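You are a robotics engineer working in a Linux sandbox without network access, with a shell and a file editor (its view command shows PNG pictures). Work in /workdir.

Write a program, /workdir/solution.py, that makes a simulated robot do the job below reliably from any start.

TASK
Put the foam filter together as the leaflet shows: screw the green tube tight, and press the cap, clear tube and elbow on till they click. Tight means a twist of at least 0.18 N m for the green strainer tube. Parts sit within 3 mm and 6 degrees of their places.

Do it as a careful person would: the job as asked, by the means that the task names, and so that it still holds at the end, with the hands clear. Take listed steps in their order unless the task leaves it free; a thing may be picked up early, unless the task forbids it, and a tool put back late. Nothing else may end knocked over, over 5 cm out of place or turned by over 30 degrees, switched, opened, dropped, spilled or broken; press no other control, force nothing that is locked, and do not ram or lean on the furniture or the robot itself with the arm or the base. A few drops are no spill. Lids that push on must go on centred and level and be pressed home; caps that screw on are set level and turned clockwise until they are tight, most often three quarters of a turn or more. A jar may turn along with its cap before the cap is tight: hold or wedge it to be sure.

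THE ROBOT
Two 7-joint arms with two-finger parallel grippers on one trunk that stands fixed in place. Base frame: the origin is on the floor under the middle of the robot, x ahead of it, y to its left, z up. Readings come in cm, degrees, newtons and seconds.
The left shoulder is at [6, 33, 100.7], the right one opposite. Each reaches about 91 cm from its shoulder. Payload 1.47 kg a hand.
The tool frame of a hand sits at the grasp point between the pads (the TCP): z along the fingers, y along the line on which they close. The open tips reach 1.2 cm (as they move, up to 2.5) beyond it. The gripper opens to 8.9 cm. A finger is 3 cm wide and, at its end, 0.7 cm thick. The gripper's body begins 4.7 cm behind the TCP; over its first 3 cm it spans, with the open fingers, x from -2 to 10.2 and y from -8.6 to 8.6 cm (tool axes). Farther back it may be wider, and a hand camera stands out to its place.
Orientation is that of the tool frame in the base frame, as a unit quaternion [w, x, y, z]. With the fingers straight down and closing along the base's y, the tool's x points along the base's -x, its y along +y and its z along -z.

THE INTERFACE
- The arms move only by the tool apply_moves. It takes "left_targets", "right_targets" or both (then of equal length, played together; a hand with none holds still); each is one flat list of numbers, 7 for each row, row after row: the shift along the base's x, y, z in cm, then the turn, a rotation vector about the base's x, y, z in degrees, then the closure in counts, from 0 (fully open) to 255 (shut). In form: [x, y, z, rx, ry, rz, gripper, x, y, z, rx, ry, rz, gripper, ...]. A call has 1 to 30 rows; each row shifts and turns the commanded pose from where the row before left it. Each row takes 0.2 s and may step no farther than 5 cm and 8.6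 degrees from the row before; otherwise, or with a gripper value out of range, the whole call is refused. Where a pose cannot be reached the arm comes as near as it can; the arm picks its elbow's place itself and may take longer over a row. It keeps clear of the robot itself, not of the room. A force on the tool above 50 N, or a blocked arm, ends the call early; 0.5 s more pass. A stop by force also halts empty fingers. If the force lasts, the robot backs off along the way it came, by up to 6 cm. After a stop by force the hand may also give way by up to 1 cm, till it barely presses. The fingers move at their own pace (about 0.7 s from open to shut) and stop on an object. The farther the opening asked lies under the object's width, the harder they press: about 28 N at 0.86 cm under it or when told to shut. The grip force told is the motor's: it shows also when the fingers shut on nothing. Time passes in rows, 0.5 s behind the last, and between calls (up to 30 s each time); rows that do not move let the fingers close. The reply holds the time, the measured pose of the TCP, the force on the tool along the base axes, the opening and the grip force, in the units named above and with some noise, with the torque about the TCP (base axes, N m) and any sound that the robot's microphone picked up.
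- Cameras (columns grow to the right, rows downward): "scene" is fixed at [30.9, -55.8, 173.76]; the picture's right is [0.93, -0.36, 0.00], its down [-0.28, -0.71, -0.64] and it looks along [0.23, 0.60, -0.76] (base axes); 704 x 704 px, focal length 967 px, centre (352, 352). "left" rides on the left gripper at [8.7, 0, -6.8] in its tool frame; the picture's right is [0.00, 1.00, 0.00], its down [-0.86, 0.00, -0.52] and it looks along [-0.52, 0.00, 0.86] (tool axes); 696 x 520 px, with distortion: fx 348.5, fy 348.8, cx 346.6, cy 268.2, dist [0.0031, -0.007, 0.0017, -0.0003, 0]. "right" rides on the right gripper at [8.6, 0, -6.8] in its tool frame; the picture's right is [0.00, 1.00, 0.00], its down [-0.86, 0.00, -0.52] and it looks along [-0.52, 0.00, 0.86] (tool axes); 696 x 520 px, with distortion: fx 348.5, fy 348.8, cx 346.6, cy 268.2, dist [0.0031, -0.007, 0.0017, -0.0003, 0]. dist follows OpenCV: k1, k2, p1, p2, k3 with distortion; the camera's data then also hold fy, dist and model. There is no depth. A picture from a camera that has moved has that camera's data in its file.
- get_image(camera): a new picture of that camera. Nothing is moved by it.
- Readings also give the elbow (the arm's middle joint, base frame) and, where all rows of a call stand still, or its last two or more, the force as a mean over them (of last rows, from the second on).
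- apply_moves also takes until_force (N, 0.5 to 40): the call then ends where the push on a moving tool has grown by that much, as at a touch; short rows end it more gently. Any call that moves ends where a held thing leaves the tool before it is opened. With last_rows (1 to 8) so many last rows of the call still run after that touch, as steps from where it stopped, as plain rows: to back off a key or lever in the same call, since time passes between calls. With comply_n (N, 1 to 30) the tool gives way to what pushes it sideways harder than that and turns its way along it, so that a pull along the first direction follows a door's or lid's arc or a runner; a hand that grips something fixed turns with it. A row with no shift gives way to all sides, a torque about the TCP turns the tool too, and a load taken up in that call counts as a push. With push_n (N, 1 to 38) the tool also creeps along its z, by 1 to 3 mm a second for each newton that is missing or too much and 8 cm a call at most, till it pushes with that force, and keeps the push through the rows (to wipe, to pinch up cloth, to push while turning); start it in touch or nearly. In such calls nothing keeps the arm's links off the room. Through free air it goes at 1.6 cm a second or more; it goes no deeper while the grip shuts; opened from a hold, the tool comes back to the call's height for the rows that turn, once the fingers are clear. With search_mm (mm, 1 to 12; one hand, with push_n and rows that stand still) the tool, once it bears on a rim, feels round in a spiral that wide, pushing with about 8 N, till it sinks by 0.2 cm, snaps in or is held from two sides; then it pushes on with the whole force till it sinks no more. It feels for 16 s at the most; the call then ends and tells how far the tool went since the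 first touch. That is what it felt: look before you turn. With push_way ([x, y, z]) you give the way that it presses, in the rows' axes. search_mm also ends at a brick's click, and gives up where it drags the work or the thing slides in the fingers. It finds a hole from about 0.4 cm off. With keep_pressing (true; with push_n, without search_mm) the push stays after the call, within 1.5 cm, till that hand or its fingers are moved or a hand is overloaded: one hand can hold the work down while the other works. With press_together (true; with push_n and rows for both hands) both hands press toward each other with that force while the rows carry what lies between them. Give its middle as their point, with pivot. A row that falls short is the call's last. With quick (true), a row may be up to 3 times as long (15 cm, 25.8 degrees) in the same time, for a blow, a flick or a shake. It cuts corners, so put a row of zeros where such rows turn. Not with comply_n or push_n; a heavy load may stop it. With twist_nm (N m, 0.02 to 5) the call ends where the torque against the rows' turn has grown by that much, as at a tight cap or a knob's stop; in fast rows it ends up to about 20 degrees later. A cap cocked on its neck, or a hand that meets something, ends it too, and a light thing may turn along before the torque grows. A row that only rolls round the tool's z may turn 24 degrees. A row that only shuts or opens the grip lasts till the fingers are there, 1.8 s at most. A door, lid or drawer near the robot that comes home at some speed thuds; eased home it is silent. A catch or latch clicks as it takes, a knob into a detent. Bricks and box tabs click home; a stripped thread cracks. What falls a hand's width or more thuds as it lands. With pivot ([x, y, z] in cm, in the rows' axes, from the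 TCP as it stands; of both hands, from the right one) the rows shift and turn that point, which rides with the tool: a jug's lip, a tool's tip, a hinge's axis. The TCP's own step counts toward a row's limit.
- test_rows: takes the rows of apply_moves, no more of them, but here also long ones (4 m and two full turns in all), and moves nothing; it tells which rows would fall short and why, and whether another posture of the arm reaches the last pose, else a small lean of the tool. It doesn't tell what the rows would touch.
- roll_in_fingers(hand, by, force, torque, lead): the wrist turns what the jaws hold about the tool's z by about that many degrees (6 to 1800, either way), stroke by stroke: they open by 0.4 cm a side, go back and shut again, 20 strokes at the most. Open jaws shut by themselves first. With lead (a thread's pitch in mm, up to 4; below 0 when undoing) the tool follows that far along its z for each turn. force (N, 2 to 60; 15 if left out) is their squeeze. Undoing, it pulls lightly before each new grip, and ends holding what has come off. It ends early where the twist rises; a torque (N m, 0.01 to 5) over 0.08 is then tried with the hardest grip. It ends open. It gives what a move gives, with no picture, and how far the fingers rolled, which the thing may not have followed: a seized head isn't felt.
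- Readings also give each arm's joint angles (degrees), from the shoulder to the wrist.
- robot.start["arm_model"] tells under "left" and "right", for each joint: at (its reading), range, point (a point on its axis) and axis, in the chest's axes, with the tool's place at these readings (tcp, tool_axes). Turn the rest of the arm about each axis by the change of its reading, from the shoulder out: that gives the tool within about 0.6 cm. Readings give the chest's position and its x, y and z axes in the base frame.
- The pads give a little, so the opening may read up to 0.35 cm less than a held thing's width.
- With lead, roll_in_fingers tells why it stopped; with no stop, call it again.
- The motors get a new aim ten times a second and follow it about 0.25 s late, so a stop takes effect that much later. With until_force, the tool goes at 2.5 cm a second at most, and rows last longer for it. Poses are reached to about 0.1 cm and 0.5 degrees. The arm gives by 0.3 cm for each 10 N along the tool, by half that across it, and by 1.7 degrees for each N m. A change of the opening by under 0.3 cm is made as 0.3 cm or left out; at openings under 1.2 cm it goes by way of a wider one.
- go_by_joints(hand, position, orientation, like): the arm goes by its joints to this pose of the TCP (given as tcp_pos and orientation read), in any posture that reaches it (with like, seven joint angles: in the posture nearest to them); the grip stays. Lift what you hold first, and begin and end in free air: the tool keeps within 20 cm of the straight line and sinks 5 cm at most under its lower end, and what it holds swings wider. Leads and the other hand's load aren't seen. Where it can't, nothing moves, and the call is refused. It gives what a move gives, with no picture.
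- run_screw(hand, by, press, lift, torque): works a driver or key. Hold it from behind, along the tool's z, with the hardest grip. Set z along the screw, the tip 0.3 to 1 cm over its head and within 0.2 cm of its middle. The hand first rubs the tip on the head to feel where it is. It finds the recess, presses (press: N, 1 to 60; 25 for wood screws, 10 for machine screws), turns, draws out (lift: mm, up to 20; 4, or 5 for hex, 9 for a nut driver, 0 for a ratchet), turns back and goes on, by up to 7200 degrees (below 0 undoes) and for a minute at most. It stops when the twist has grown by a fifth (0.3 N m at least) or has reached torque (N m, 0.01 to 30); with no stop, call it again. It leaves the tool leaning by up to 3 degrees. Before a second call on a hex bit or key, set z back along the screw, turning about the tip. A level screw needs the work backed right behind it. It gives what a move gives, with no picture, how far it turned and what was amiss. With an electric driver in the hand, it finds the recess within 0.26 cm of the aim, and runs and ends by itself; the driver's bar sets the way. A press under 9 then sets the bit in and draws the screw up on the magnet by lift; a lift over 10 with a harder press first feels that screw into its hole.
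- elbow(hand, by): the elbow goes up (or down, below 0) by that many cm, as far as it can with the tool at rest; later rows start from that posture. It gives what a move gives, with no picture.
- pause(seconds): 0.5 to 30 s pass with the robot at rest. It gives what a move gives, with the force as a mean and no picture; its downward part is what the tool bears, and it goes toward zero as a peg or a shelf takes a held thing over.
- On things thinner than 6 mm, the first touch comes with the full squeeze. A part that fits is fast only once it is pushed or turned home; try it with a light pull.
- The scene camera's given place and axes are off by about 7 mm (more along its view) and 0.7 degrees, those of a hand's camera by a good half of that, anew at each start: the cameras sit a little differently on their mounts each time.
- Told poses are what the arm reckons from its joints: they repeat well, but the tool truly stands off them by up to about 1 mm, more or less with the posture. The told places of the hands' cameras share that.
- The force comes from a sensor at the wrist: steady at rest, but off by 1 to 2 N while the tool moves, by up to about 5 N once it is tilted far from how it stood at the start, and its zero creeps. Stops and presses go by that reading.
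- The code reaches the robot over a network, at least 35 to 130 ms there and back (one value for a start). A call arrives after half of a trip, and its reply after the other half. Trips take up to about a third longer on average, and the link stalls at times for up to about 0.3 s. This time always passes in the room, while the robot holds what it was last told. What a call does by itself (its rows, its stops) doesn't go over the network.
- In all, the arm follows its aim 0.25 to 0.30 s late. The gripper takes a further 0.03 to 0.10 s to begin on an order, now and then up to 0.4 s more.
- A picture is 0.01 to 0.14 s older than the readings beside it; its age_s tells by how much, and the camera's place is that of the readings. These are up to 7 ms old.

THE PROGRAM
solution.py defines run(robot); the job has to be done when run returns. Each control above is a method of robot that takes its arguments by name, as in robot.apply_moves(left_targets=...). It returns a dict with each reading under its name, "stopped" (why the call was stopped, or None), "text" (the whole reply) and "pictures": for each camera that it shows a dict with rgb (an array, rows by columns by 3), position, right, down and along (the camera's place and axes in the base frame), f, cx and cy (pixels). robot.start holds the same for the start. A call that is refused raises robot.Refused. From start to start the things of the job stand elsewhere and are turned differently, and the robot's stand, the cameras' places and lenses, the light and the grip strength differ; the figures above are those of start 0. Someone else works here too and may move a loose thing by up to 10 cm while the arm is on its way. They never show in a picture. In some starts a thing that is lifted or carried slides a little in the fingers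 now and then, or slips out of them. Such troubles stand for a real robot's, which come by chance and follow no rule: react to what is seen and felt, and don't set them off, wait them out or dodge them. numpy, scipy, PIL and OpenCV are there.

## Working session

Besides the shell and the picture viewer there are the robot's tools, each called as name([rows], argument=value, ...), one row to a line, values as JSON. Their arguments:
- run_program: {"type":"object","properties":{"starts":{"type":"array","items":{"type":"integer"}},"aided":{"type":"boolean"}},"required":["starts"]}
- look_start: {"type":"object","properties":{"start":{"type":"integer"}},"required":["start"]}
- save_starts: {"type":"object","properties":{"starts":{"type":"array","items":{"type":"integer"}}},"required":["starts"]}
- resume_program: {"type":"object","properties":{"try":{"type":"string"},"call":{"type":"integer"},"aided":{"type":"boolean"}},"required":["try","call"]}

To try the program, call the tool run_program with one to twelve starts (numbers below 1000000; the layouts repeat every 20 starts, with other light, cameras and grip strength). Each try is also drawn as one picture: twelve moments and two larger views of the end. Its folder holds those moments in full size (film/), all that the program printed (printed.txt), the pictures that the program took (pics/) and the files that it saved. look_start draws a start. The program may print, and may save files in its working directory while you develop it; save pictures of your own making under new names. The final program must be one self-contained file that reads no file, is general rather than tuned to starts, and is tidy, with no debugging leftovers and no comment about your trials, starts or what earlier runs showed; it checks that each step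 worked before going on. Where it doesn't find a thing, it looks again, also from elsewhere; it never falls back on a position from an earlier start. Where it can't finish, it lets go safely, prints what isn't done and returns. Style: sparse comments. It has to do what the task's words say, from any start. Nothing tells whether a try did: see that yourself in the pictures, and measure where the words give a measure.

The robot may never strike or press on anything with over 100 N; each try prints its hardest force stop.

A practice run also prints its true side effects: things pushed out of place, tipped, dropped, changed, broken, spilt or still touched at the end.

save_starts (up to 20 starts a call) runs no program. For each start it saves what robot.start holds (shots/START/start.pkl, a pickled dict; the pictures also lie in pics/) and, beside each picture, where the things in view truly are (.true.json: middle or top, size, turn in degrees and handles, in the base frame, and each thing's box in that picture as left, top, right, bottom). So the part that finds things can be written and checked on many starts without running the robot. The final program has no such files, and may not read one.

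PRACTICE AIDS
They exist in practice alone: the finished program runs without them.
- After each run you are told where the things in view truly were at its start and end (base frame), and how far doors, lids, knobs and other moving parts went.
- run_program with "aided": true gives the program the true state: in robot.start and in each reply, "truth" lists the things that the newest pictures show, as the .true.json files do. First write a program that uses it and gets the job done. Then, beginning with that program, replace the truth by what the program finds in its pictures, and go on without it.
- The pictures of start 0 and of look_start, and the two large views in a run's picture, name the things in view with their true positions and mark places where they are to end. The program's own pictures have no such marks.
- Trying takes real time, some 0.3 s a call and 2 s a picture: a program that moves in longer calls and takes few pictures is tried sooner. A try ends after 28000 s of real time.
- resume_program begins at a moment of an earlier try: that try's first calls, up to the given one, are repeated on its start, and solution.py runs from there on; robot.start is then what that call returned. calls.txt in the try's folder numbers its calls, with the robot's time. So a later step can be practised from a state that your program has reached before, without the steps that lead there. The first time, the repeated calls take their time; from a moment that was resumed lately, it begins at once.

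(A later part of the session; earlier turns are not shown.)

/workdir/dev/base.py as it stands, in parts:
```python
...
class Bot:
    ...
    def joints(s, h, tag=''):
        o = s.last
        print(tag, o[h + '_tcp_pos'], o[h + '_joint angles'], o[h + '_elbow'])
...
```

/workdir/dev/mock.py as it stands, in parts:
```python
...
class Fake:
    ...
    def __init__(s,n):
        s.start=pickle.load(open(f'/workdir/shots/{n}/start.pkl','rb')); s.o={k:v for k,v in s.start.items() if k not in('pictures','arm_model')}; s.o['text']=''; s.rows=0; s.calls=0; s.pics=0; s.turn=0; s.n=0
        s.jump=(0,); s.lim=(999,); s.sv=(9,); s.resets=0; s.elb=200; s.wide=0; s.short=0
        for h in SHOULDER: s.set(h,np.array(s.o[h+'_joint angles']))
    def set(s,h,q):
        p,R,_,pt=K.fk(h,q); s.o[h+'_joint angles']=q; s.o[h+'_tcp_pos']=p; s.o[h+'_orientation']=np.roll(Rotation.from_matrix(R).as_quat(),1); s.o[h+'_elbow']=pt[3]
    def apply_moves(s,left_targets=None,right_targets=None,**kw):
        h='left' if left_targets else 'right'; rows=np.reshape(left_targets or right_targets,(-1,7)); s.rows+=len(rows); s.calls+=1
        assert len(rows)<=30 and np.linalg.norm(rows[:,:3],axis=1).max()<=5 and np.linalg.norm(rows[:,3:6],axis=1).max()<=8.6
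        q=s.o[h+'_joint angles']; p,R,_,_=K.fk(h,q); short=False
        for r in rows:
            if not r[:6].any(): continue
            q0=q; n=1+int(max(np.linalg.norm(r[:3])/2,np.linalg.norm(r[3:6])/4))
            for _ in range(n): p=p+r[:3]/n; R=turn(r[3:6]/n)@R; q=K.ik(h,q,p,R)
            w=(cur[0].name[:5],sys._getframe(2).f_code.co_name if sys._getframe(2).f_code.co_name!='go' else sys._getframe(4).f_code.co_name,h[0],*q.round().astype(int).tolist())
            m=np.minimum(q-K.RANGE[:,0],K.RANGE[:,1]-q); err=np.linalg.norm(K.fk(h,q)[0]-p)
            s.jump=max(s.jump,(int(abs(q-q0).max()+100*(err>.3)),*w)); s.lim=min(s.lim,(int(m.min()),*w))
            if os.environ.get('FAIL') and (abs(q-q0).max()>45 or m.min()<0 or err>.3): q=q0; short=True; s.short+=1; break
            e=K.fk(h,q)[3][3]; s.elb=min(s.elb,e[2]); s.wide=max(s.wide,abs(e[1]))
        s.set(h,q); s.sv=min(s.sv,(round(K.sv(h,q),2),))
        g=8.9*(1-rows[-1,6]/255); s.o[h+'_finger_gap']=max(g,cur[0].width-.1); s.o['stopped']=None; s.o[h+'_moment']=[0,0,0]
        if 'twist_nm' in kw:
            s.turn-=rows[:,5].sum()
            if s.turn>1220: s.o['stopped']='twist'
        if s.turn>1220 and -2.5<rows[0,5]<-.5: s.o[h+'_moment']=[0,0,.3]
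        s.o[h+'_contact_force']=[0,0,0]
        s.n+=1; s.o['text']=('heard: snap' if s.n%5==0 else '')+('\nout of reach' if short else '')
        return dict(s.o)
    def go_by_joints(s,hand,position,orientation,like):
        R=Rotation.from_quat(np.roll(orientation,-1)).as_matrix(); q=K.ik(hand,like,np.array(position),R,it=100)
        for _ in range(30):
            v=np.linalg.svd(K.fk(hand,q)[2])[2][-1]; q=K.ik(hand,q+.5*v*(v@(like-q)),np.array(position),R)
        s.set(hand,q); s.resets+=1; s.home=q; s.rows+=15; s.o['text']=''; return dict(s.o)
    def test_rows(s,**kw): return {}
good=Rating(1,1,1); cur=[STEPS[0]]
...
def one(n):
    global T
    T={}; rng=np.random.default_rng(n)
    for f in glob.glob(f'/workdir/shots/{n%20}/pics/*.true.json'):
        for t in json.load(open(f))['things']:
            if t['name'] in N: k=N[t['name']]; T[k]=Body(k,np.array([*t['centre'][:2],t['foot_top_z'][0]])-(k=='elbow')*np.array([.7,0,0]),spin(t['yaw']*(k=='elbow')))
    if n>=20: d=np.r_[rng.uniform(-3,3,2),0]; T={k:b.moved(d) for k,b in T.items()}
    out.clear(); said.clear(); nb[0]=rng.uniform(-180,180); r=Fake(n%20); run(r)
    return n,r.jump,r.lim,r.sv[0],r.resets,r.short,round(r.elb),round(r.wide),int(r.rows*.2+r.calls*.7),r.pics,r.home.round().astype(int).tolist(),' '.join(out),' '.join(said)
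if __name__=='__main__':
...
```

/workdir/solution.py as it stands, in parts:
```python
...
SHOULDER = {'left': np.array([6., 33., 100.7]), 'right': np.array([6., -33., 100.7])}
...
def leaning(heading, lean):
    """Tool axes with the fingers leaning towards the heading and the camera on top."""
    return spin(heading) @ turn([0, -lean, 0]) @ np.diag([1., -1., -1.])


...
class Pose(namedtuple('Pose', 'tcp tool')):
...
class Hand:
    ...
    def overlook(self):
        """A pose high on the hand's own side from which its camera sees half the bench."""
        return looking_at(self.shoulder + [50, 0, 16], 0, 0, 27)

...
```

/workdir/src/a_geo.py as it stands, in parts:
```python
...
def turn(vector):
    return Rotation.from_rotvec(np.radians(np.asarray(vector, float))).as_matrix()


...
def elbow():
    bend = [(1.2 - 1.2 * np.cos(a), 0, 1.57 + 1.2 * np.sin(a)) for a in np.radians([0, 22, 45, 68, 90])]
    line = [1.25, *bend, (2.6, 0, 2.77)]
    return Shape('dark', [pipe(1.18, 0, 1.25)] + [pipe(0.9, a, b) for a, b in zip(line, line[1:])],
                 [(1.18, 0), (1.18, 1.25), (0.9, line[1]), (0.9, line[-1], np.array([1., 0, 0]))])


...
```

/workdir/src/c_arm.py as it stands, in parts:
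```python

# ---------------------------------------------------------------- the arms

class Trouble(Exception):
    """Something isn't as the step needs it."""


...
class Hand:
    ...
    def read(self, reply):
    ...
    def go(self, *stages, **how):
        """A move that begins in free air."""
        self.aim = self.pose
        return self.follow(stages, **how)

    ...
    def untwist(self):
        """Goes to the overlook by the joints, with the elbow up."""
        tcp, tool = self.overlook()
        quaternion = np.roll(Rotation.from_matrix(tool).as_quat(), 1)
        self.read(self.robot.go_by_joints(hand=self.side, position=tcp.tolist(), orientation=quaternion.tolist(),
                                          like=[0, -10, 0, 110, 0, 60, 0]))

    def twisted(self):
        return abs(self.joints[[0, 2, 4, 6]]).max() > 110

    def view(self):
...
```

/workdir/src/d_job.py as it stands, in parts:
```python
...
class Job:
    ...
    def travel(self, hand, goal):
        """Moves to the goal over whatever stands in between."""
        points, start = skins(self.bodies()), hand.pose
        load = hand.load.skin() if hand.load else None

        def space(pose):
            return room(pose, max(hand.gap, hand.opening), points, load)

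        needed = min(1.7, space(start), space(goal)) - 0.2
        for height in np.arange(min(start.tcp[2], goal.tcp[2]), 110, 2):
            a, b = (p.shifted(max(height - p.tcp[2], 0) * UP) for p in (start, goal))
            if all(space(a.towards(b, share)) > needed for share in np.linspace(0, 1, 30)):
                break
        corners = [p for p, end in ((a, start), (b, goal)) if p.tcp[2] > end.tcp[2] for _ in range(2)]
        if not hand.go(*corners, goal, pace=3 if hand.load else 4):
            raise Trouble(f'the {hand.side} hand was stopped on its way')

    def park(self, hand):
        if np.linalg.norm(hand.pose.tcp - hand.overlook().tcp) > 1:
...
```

View /tmp/m.png

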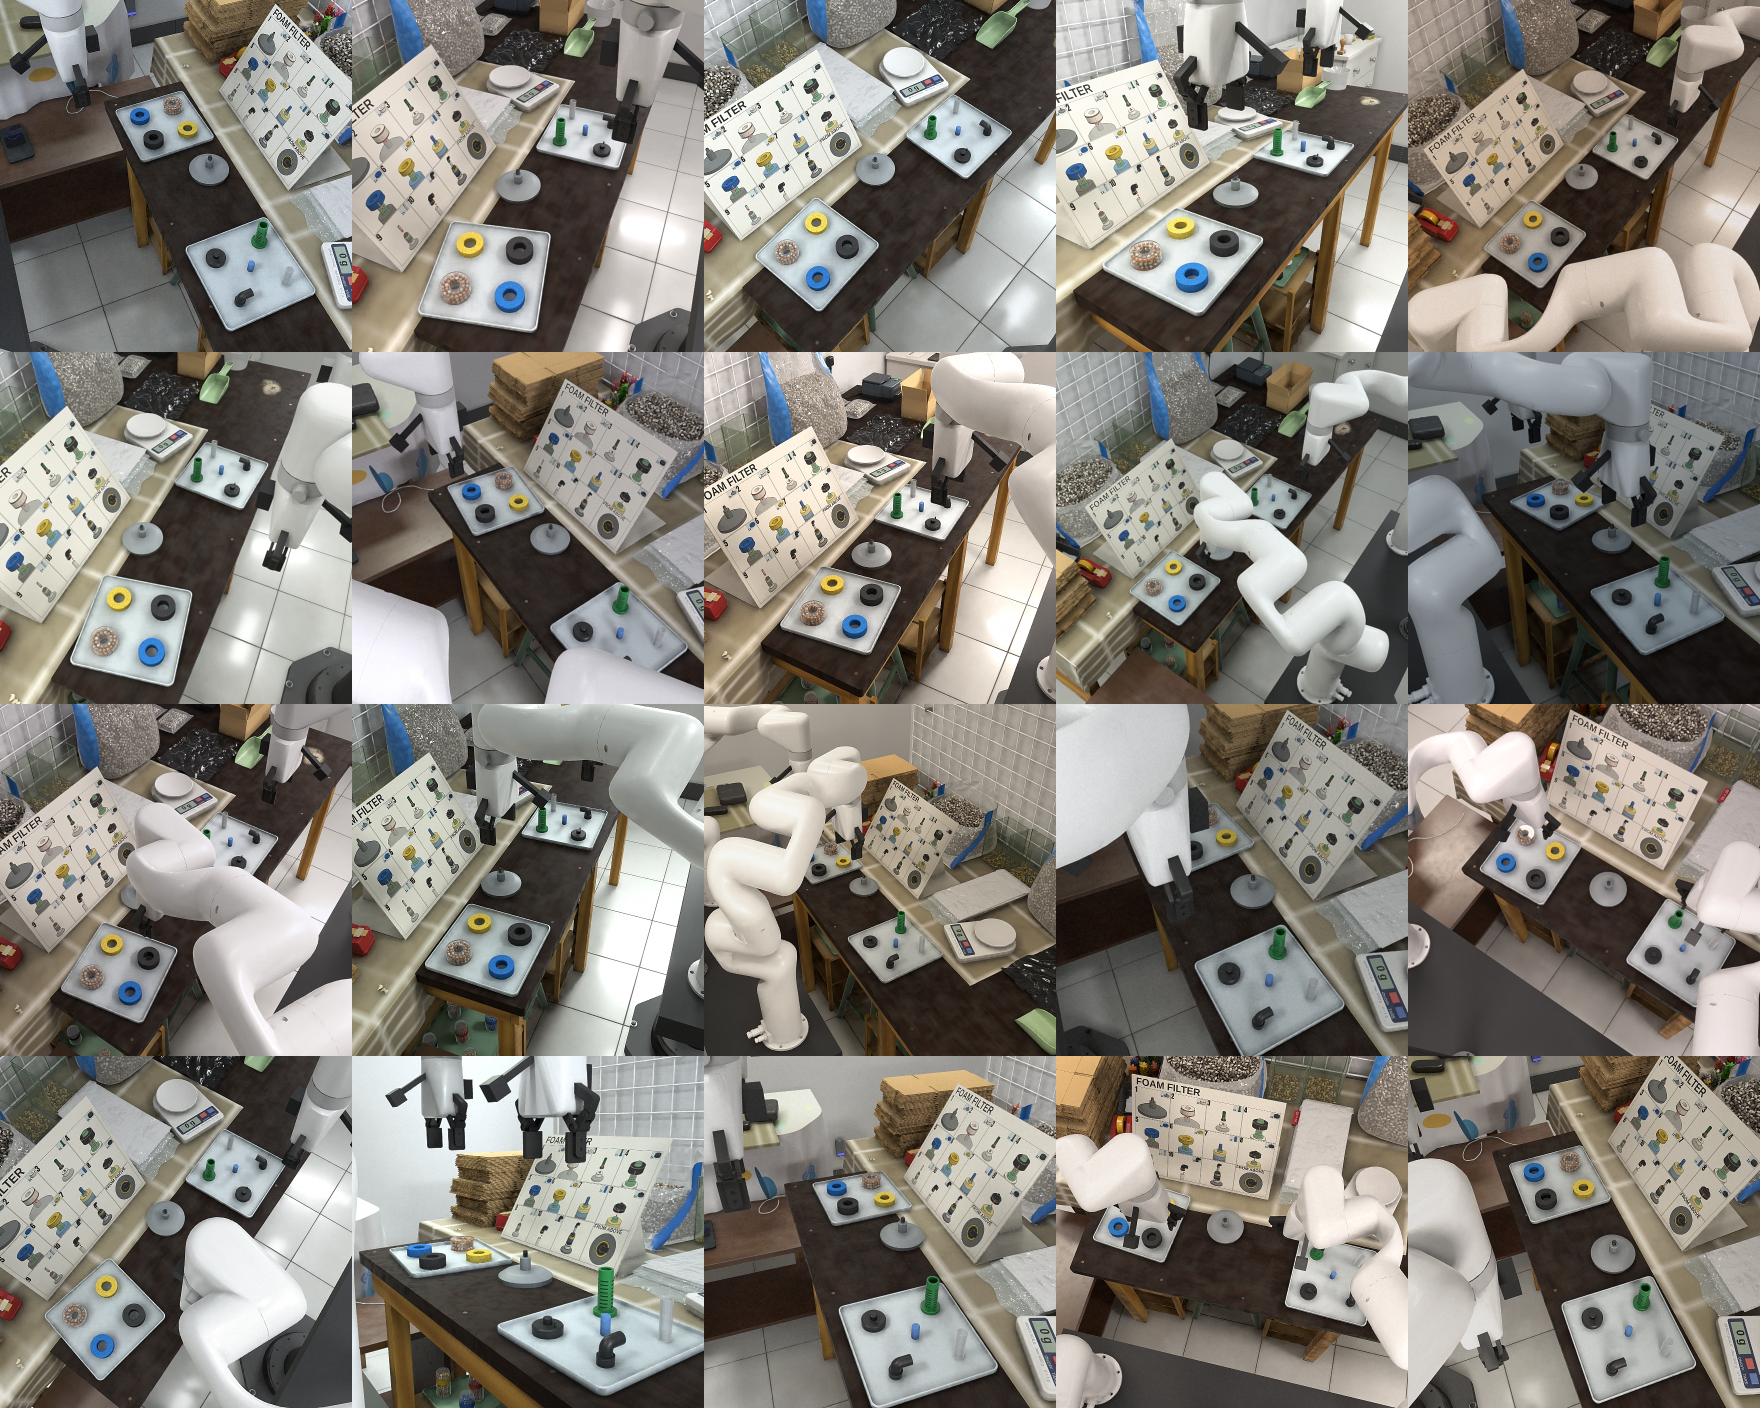

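```bash
cd /workdir && python3 - <<'E'
import re
s=open('dev/mock.py').read()
s=s.replace("    def test_rows(s,**kw)","""    def elbow(s,hand,by):
        q=s.o[hand+'_joint angles']; p,R,_,pt=K.fk(hand,q); goal=pt[3][2]+by; s.elbows+=1; s.rows+=8
        for _ in range(200):
            z=K.fk(hand,q)[3][3][2]; v=np.linalg.svd(K.fk(hand,q)[2])[2][-1]
            if (goal-z)*by<=0: break
            dz=K.fk(hand,q+.1*v)[3][3][2]-z; q2=K.ik(hand,q+2*v*np.sign(dz*by),p,R)
            if (K.fk(hand,q2)[3][3][2]-z)*by<=0 or (q2<K.RANGE[:,0]).any() or (q2>K.RANGE[:,1]).any(): break
            q=q2
        s.set(hand,q); s.o['text']=''; return dict(s.o)
    def test_rows(s,**kw)""").replace("s.short=0","s.short=0; s.elbows=0").replace("r.resets,r.short","r.resets+r.elbows/1000,r.short").replace("round(K.sv(h,q),2)","round(float(K.sv(h,q)),2)")
open('dev/mock.py','w').write(s)
s=open('src/c_arm.py').read()
s=s.replace('''like=[0, -10, 0, 110, 0, 60, 0]))

    def twisted(self):
        return abs(self.joints[[0, 2, 4, 6]]).max() > 110
''','''like=ELBOW_OUT))

    def swivel(self):
        """How far the plane of upper arm and forearm leans outwards."""
        return np.degrees(np.arcsin(np.sin(np.radians(self.joints[1:3])).prod()))

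    def twisted(self):
        return self.swivel() < 15 or abs(self.joints[[0, 2, 4, 6]]).max() > 150

    def keep_elbow_out(self):
        """With the elbow straight up, shoulder and wrist would both lose a way to turn."""
        if self.swivel() > 0 and abs(self.swivel() - SWIVEL) > 12:
            by = 22 * (np.cos(np.radians(SWIVEL)) - np.cos(np.radians(self.swivel())))
            self.read(self.robot.elbow(hand=self.side, by=float(by)))
''').replace('''class Trouble(''','''ELBOW_OUT, SWIVEL = [-106, 52, 127, 130, -56, 66, 40], 55


class Trouble(''').replace("the arms\n\nELBOW","the arms\n\nELBOW")
open('src/c_arm.py','w').write(s)
s=open('src/d_job.py').read()
s=s.replace('''        if not hand.go(*corners, goal, pace=3 if hand.load else 4):
            raise Trouble(f'the {hand.side} hand was stopped on its way')
''','''        if not hand.go(*corners, goal, pace=3 if hand.load else 4):
            raise Trouble(f'the {hand.side} hand was stopped on its way')
        hand.keep_elbow_out()
''')
open('src/d_job.py','w').write(s)
E
for X in "-106, 52, 127, 130, -56, 66, 40], 45" "-106, 52, 127, 130, -56, 66, 40], 55" "-93, 67, 126, 129, -69, 82, 47], 55" "-93, 67, 126, 129, -69, 82, 47], 65"; do echo $X; SUB="-106, 52, 127, 130, -56, 66, 40], 55=>$X" python3 dev/mock.py | cut -c1-260; done
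```

```text
-106, 52, 127, 130, -56, 66, 40], 45
2 (22, 'elbow', 'peer', 'r', 98, -25, -103, 141, -118, 18, 100) (-3, 'cap', 'lower', 'r', 178, -58, -129, 73, -86, 52, 75) 0.21 2.022 0 106 59 624 79 
3 (37, 'green', 'let_go', 'l', -44, 25, 49, 131, -96, -7, 55) (16, 'elbow', 'peer', 'r', -94, 54, 110, 164, -95, 55, 88) 0.2 3.013 0 105 61 541 79 
4 (16, 'green', 'screw', 'r', 62, 41, -33, 105, 57, 4, -28) (-41, 'cap', 'turn_cap', 'r', 216, -31, -188, 100, -50, 25, 79) 0.18 3.013 0 107 61 531 79 
5 (36, 'green', 'park', 'r', -87, 6, 104, 125, -16, 25, 16) (34, 'elbow', 'peer', 'r', -111, 32, 110, 147, -82, 28, 66) 0.24 3.017 0 104 59 581 79 
7 (36, 'green', 'let_go', 'l', -35, 25, 39, 124, -104, -4, 74) (25, 'black', 'peer', 'l', -110, 42, 87, 155, -127, 17, 78) 0.22 3.015 0 107 61 501 77 
8 (18, 'green', 'peer', 'r', 137, -19, -106, 128, -61, 15, 49) (0, 'cap', 'lower', 'r', 174, -42, -121, 102, -89, 46, 85) 0.2 2.013 0 106 62 595 79 
9 (38, 'green', 'let_go', 'r', 48, 20, -9, 128, 72, -14, -49) (-48, 'green', 'let_go', 'r', -30, 61, 71, 87, 148, -42, -223) 0.11 3.018 0 103 61 536 79 
10 (19, 'green', 'screw', 'r', 67, 35, -32, 113, 66, 0, -37) (-35, 'cap', 'turn_cap', 'r', 211, -24, -178, 108, -61, 27, 88) 0.18 3.014 0 104 62 537 79 
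11 (36, 'green', 'let_go', 'l', -29, 24, 29, 122, -97, -7, 70) (-37, 'green', 'let_go', 'l', 69, 69, -81, 87, -132, -47, 212) 0.09 4.019 0 107 61 546 79 
12 (60, 'cap', 'turn_cap', 'l', 67, 5, -39, 147, 7, -11, 0) (14, 'cap', 'peer', 'r', -97, 58, 108, 166, -83, 49, 54) 0.18 3.016 0 103 62 569 79 
13 (18, 'green', 'screw', 'r', 66, 37, -33, 110, 63, 2, -34) (-10, 'cap', 'turn_cap', 'r', 185, -28, -152, 106, -74, 29, 86) 0.16 3.013 0 106 62 528 79 
14 (62, 'cap', 'turn_cap', 'r', 59, 6, -18, 144, 36, -11, -25) (14, 'elbow', 'peer', 'r', -129, 68, 114, 166, -68, 66, 41) 0.05 3.016 0 100 62 530 79 
15 (27, 'cap', 'park', 'r', 139, 10, -121, 131, 0, 21, 15) (0, 'cap', 'turn_cap', 'r', 175, -35, -138, 104, -81, 31, 81) 0.15 3.012 0 107 62 525 79 
16 (31, 'green', 'screw', 'r', 33, 24, 16, 113, 114, -8, -115) (-41, 'green', 'let_go', 'r', -13, 70, 79, 78, 134, -49, -216) 0.14 3.017 0 102 62 533 79 
18 (53, 'cap', 'turn_cap', 'l', 25, 5, -1, 146, -1, -11, 1) (14, 'cap', 'peer', 'r', -94, 62, 106, 166, -85, 54, 54) 0.21 3.015 0 102 62 554 79 
19 (16, 'elbow', 'peer', 'r', 103, -28, -95, 144, -113, 29, 103) (2, 'cap', 'lower', 'r', 172, -52, -124, 87, -90, 52, 82) 0.2 2.011 0 106 59 582 79 
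home [-106, 52, 127, 130, -56, 66, 40] jumps [62, 60, 53, 38, 37, 36, 36, 36, 34, 31] lims [-48, -41, -41, -37, -35, -10, -3, 0, 0, 2] sv [0.05, 0.09, 0.1, 0.11, 0.12, 0.14] resets 2.8147 elbow z 100 y 62 time 548.05
-106, 52, 127, 130, -56, 66, 40], 55
2 (15, 'elbow', 'look_round', 'r', -64, 30, 85, 112, -47, 59, 59) (0, 'cap', 'turn_cap', 'r', 174, -63, -119, 73, -94, 57, 75) 0.25 2.022 0 104 61 621 79 
3 (37, 'green', 'let_go', 'l', -45, 25, 49, 131, -96, -7, 56) (16, 'elbow', 'peer', 'r', -94, 54, 111, 164, -95, 54, 88) 0.24 3.015 0 102 62 543 79 
7 (38, 'green', 'let_go', 'l', -34, 24, 37, 124, -104, -5, 76) (23, 'black', 'peer', 'l', -112, 56, 87, 158, -122, 28, 64) 0.22 3.014 0 104 62 499 77 
9 (38, 'green', 'screw', 'r', 8, 20, 4, 131, -64, -17, 42) (17, 'cap', 'peer', 'r', -109, 67, 103, 163, -88, 59, 55) 0.08 2.013 0 101 62 522 79 
11 (33, 'green', 'let_go', 'l', -34, 25, 34, 123, -96, -5, 67) (-28, 'green', 'let_go', 'l', 70, 78, -91, 89, -118, -53, 204) 0.24 3.015 0 103 61 537 79 
12 (38, 'green', 'let_go', 'l', -38, 25, 48, 131, -98, -8, 57) (14, 'cap', 'peer', 'r', -93, 69, 105, 166, -87, 60, 54) 0.22 2.016 0 100 63 557 79 
14 (65, 'cap', 'turn_cap', 'r', 81, 7, -53, 145, -27, -11, 30) (9, 'cap', 'park', 'r', 163, 26, -166, 134, 10, 44, -8) 0.22 4.015 0 97 63 533 79 
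17 (37, 'elbow', 'peer', 'r', -72, 11, 75, 143, -123, 12, 119) (18, 'elbow', 'peer', 'r', -65, -5, 72, 143, -148, 1, 156) 0.1 3.016 0 104 62 534 79 
18 (41, 'green', 'let_go', 'l', -2, 14, 13, 141, -51, -17, 28) (14, 'cap', 'peer', 'r', -92, 67, 105, 166, -87, 58, 54) 0.25 3.016 0 99 63 556 79 
19 (15, 'elbow', 'look_round', 'r', -55, 29, 80, 110, -46, 59, 61) (6, 'cap', 'lower', 'r', 168, -57, -115, 87, -96, 58, 82) 0.19 2.016 0 104 61 588 79 
home [-106, 52, 127, 130, -56, 66, 40] jumps [65, 41, 38, 38, 38, 37, 37, 33, 30, 27] lims [-28, 0, 6, 9, 14, 14, 16, 16, 17, 17] sv [0.05, 0.08, 0.09, 0.1, 0.1, 0.11] resets 2.4654499999999997 elbow z 97 y 63 time 537.9
-93, 67, 126, 129, -69, 82, 47], 55
3 (41, 'green', 'let_go', 'l', -41, 24, 45, 130, -99, -9, 60) (16, 'elbow', 'peer', 'r', -94, 54, 110, 164, -95, 54, 88) 0.26 3.012 0 100 62 538 79 
4 (19, 'green', 'peer', 'r', 27, 17, 0, 124, 1, -1, -1) (-14, 'cap', 'turn_cap', 'r', 189, -33, -154, 98, -71, 37, 88) 0.14 3.012 0 104 62 527 79 
7 (38, 'green', 'let_go', 'l', -34, 24, 37, 124, -104, -5, 76) (22, 'black', 'peer', 'l', -113, 62, 86, 159, -121, 34, 59) 0.25 3.011 0 102 62 494 77 
9 (38, 'green', 'screw', 'r', 8, 20, 4, 131, -64, -17, 42) (17, 'cap', 'peer', 'r', -109, 67, 103, 163, -88, 59, 55) 0.08 2.013 0 99 62 522 79 
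11 (35, 'green', 'screw', 'l', -45, 31, 45, 126, -77, -4, 37) (-35, 'green', 'let_go', 'l', 69, 70, -83, 88, -129, -48, 210) 0.19 3.011 0 101 62 530 79 
12 (37, 'green', 'let_go', 'l', -39, 26, 50, 131, -97, -7, 56) (14, 'cap', 'peer', 'r', -93, 68, 105, 166, -87, 60, 54) 0.22 2.014 0 98 63 553 79 
14 (65, 'cap', 'turn_cap', 'r', 77, 6, -45, 146, -5, -11, 11) (15, 'elbow', 'peer', 'r', -124, 77, 112, 165, -73, 76, 44) 0.26 4.013 0 96 63 530 79 
17 (38, 'elbow', 'peer', 'r', -72, 11, 76, 143, -123, 12, 119) (17, 'elbow', 'peer', 'r', -66, -5, 73, 143, -149, 1, 157) 0.1 3.015 0 104 62 532 79 
18 (41, 'green', 'let_go', 'l', -2, 14, 13, 141, -51, -17, 28) (14, 'cap', 'peer', 'r', -92, 68, 105, 166, -87, 59, 54) 0.21 2.015 0 99 63 550 79 
19 (13, 'green', 'screw', 'r', 35, 39, -8, 100, 7, 1, 0) (6, 'cap', 'lower', 'r', 168, -57, -116, 88, -96, 57, 82) 0.19 2.014 0 104 61 585 79 
home [-92, 67, 126, 128, -69, 82, 47] jumps [65, 41, 41, 38, 38, 38, 37, 35, 30, 27] lims [-35, -14, 6, 14, 14, 15, 16, 16, 17, 17] sv [0.05, 0.08, 0.09, 0.1, 0.1, 0.11] resets 2.4631999999999996 elbow z 96 y 63 time 530.7
-93, 67, 126, 129, -69, 82, 47], 65
3 (43, 'green', 'let_go', 'l', -40, 24, 44, 130, -101, -10, 62) (-18, 'elbow', 'peer', 'r', -67, 137, 112, 166, -126, 132, 61) 0.23 4.024 0 80 62 560 79 
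7 (39, 'green', 'let_go', 'l', -33, 24, 37, 124, -105, -5, 76) (20, 'black', 'peer', 'l', -114, 72, 86, 160, -120, 42, 53) 0.27 3.01 0 100 63 493 77 
9 (37, 'green', 'screw', 'r', -25, 27, 40, 122, -106, -2, 76) (14, 'elbow', 'look_round', 'r', -119, 103, 99, 154, -83, 68, -8) 0.08 2.017 0 95 63 529 79 
10 (19, 'green', 'screw', 'r', 3, 31, 18, 111, -73, -1, 57) (5, 'elbow', 'peer', 'r', -116, 112, 103, 161, -99, 100, 38) 0.11 2.016 0 90 63 531 79 
11 (36, 'green', 'screw', 'l', -45, 31, 45, 126, -78, -4, 37) (-29, 'green', 'let_go', 'l', 70, 77, -90, 89, -119, -53, 204) 0.25 3.011 0 99 62 522 79 
12 (39, 'green', 'screw', 'l', -53, 37, 63, 136, -75, 0, 20) (-26, 'cap', 'peer', 'r', -79, 144, 97, 169, -120, 131, 41) 0.2 6.031 0 77 63 593 79 
14 (15, 'air s', 'peer', 'r', -91, 146, 104, 166, -122, 134, 40) (-31, 'cap', 'peer', 'r', -75, 149, 113, 165, -110, 146, 48) 0.21 3.026 0 77 63 546 79 
16 (34, 'green', 'screw', 'r', 42, 23, -15, 125, -64, -15, 56) (-44, 'blue ', 'peer', 'l', -79, 162, 116, 167, -128, 156, 35) 0.05 3.031 0 73 63 542 79 
18 (39, 'green', 'let_go', 'l', -1, 14, 12, 141, -52, -17, 29) (1, 'elbow', 'park', 'l', -41, 116, 132, 135, -119, 115, 44) 0.21 5.03 0 91 63 583 79 
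home [-92, 67, 126, 128, -69, 82, 47] jumps [43, 39, 39, 39, 37, 36, 34, 19, 19, 18] lims [-44, -31, -29, -26, -18, 1, 5, 11, 14, 18] sv [0.05, 0.08, 0.11, 0.12, 0.13, 0.13] resets 2.7194999999999996 elbow z 73 y 63 time 536.95
```

```bash
cd /workdir && cat > /tmp/exp.py <<'E'

def run(robot):
    np.set_printoptions(precision=2, suppress=True, linewidth=200)
    hands = [Hand(robot, s) for s in SHOULDER]
    def show(h, tag, r):
        h.read(r); print(tag, h.side, 't%.1f' % r['clock'], h.pose.tcp, h.joints.round(), np.round(r[h.side + '_elbow']), [l for l in r['text'].split('\n') if not l.startswith(('left_', 'right_', 'clock', 'chest'))])
    def joints(h, pose, like):
        try: show(h, 'joints', robot.go_by_joints(hand=h.side, position=pose.tcp.tolist(), orientation=np.roll(Rotation.from_matrix(pose.tool).as_quat(), 1).tolist(), like=like))
        except robot.Refused as e: print('REFUSED', h.side, h.joints.round(), e)
    for h in hands: joints(h, h.overlook(), ELBOW_OUT)
    if abs(robot.start['left_tcp_pos'][0] - 40.66) > 0.3: return
    h = hands[0]
    for by in (-3, 6, 20, -8, -8): show(h, 'elbow %d' % by, robot.elbow(hand='left', by=by))
    pose = Pose(np.array([55., 33, 100]), leaning(0, 45))
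    joints(h, pose, [0, 4, 0, 140, 0, -6, 0])
    show(h, 'elbow', robot.elbow(hand='left', by=10))
    for a in (8, 6, 4, 3, 2, 1):
        r = robot.test_rows(left_targets=[0, 0, 0, 0, 0, a, 0] * 10); print(a, r['text'][:200])
    for a in (4, 4, 8): show(h, 'row %d' % a, robot.apply_moves(left_targets=[0, 0, 0, 0, 0, a, 0]))
E
cat src/[a-z]_*.py /tmp/exp.py > solution.py
```

```text
(no output)
```

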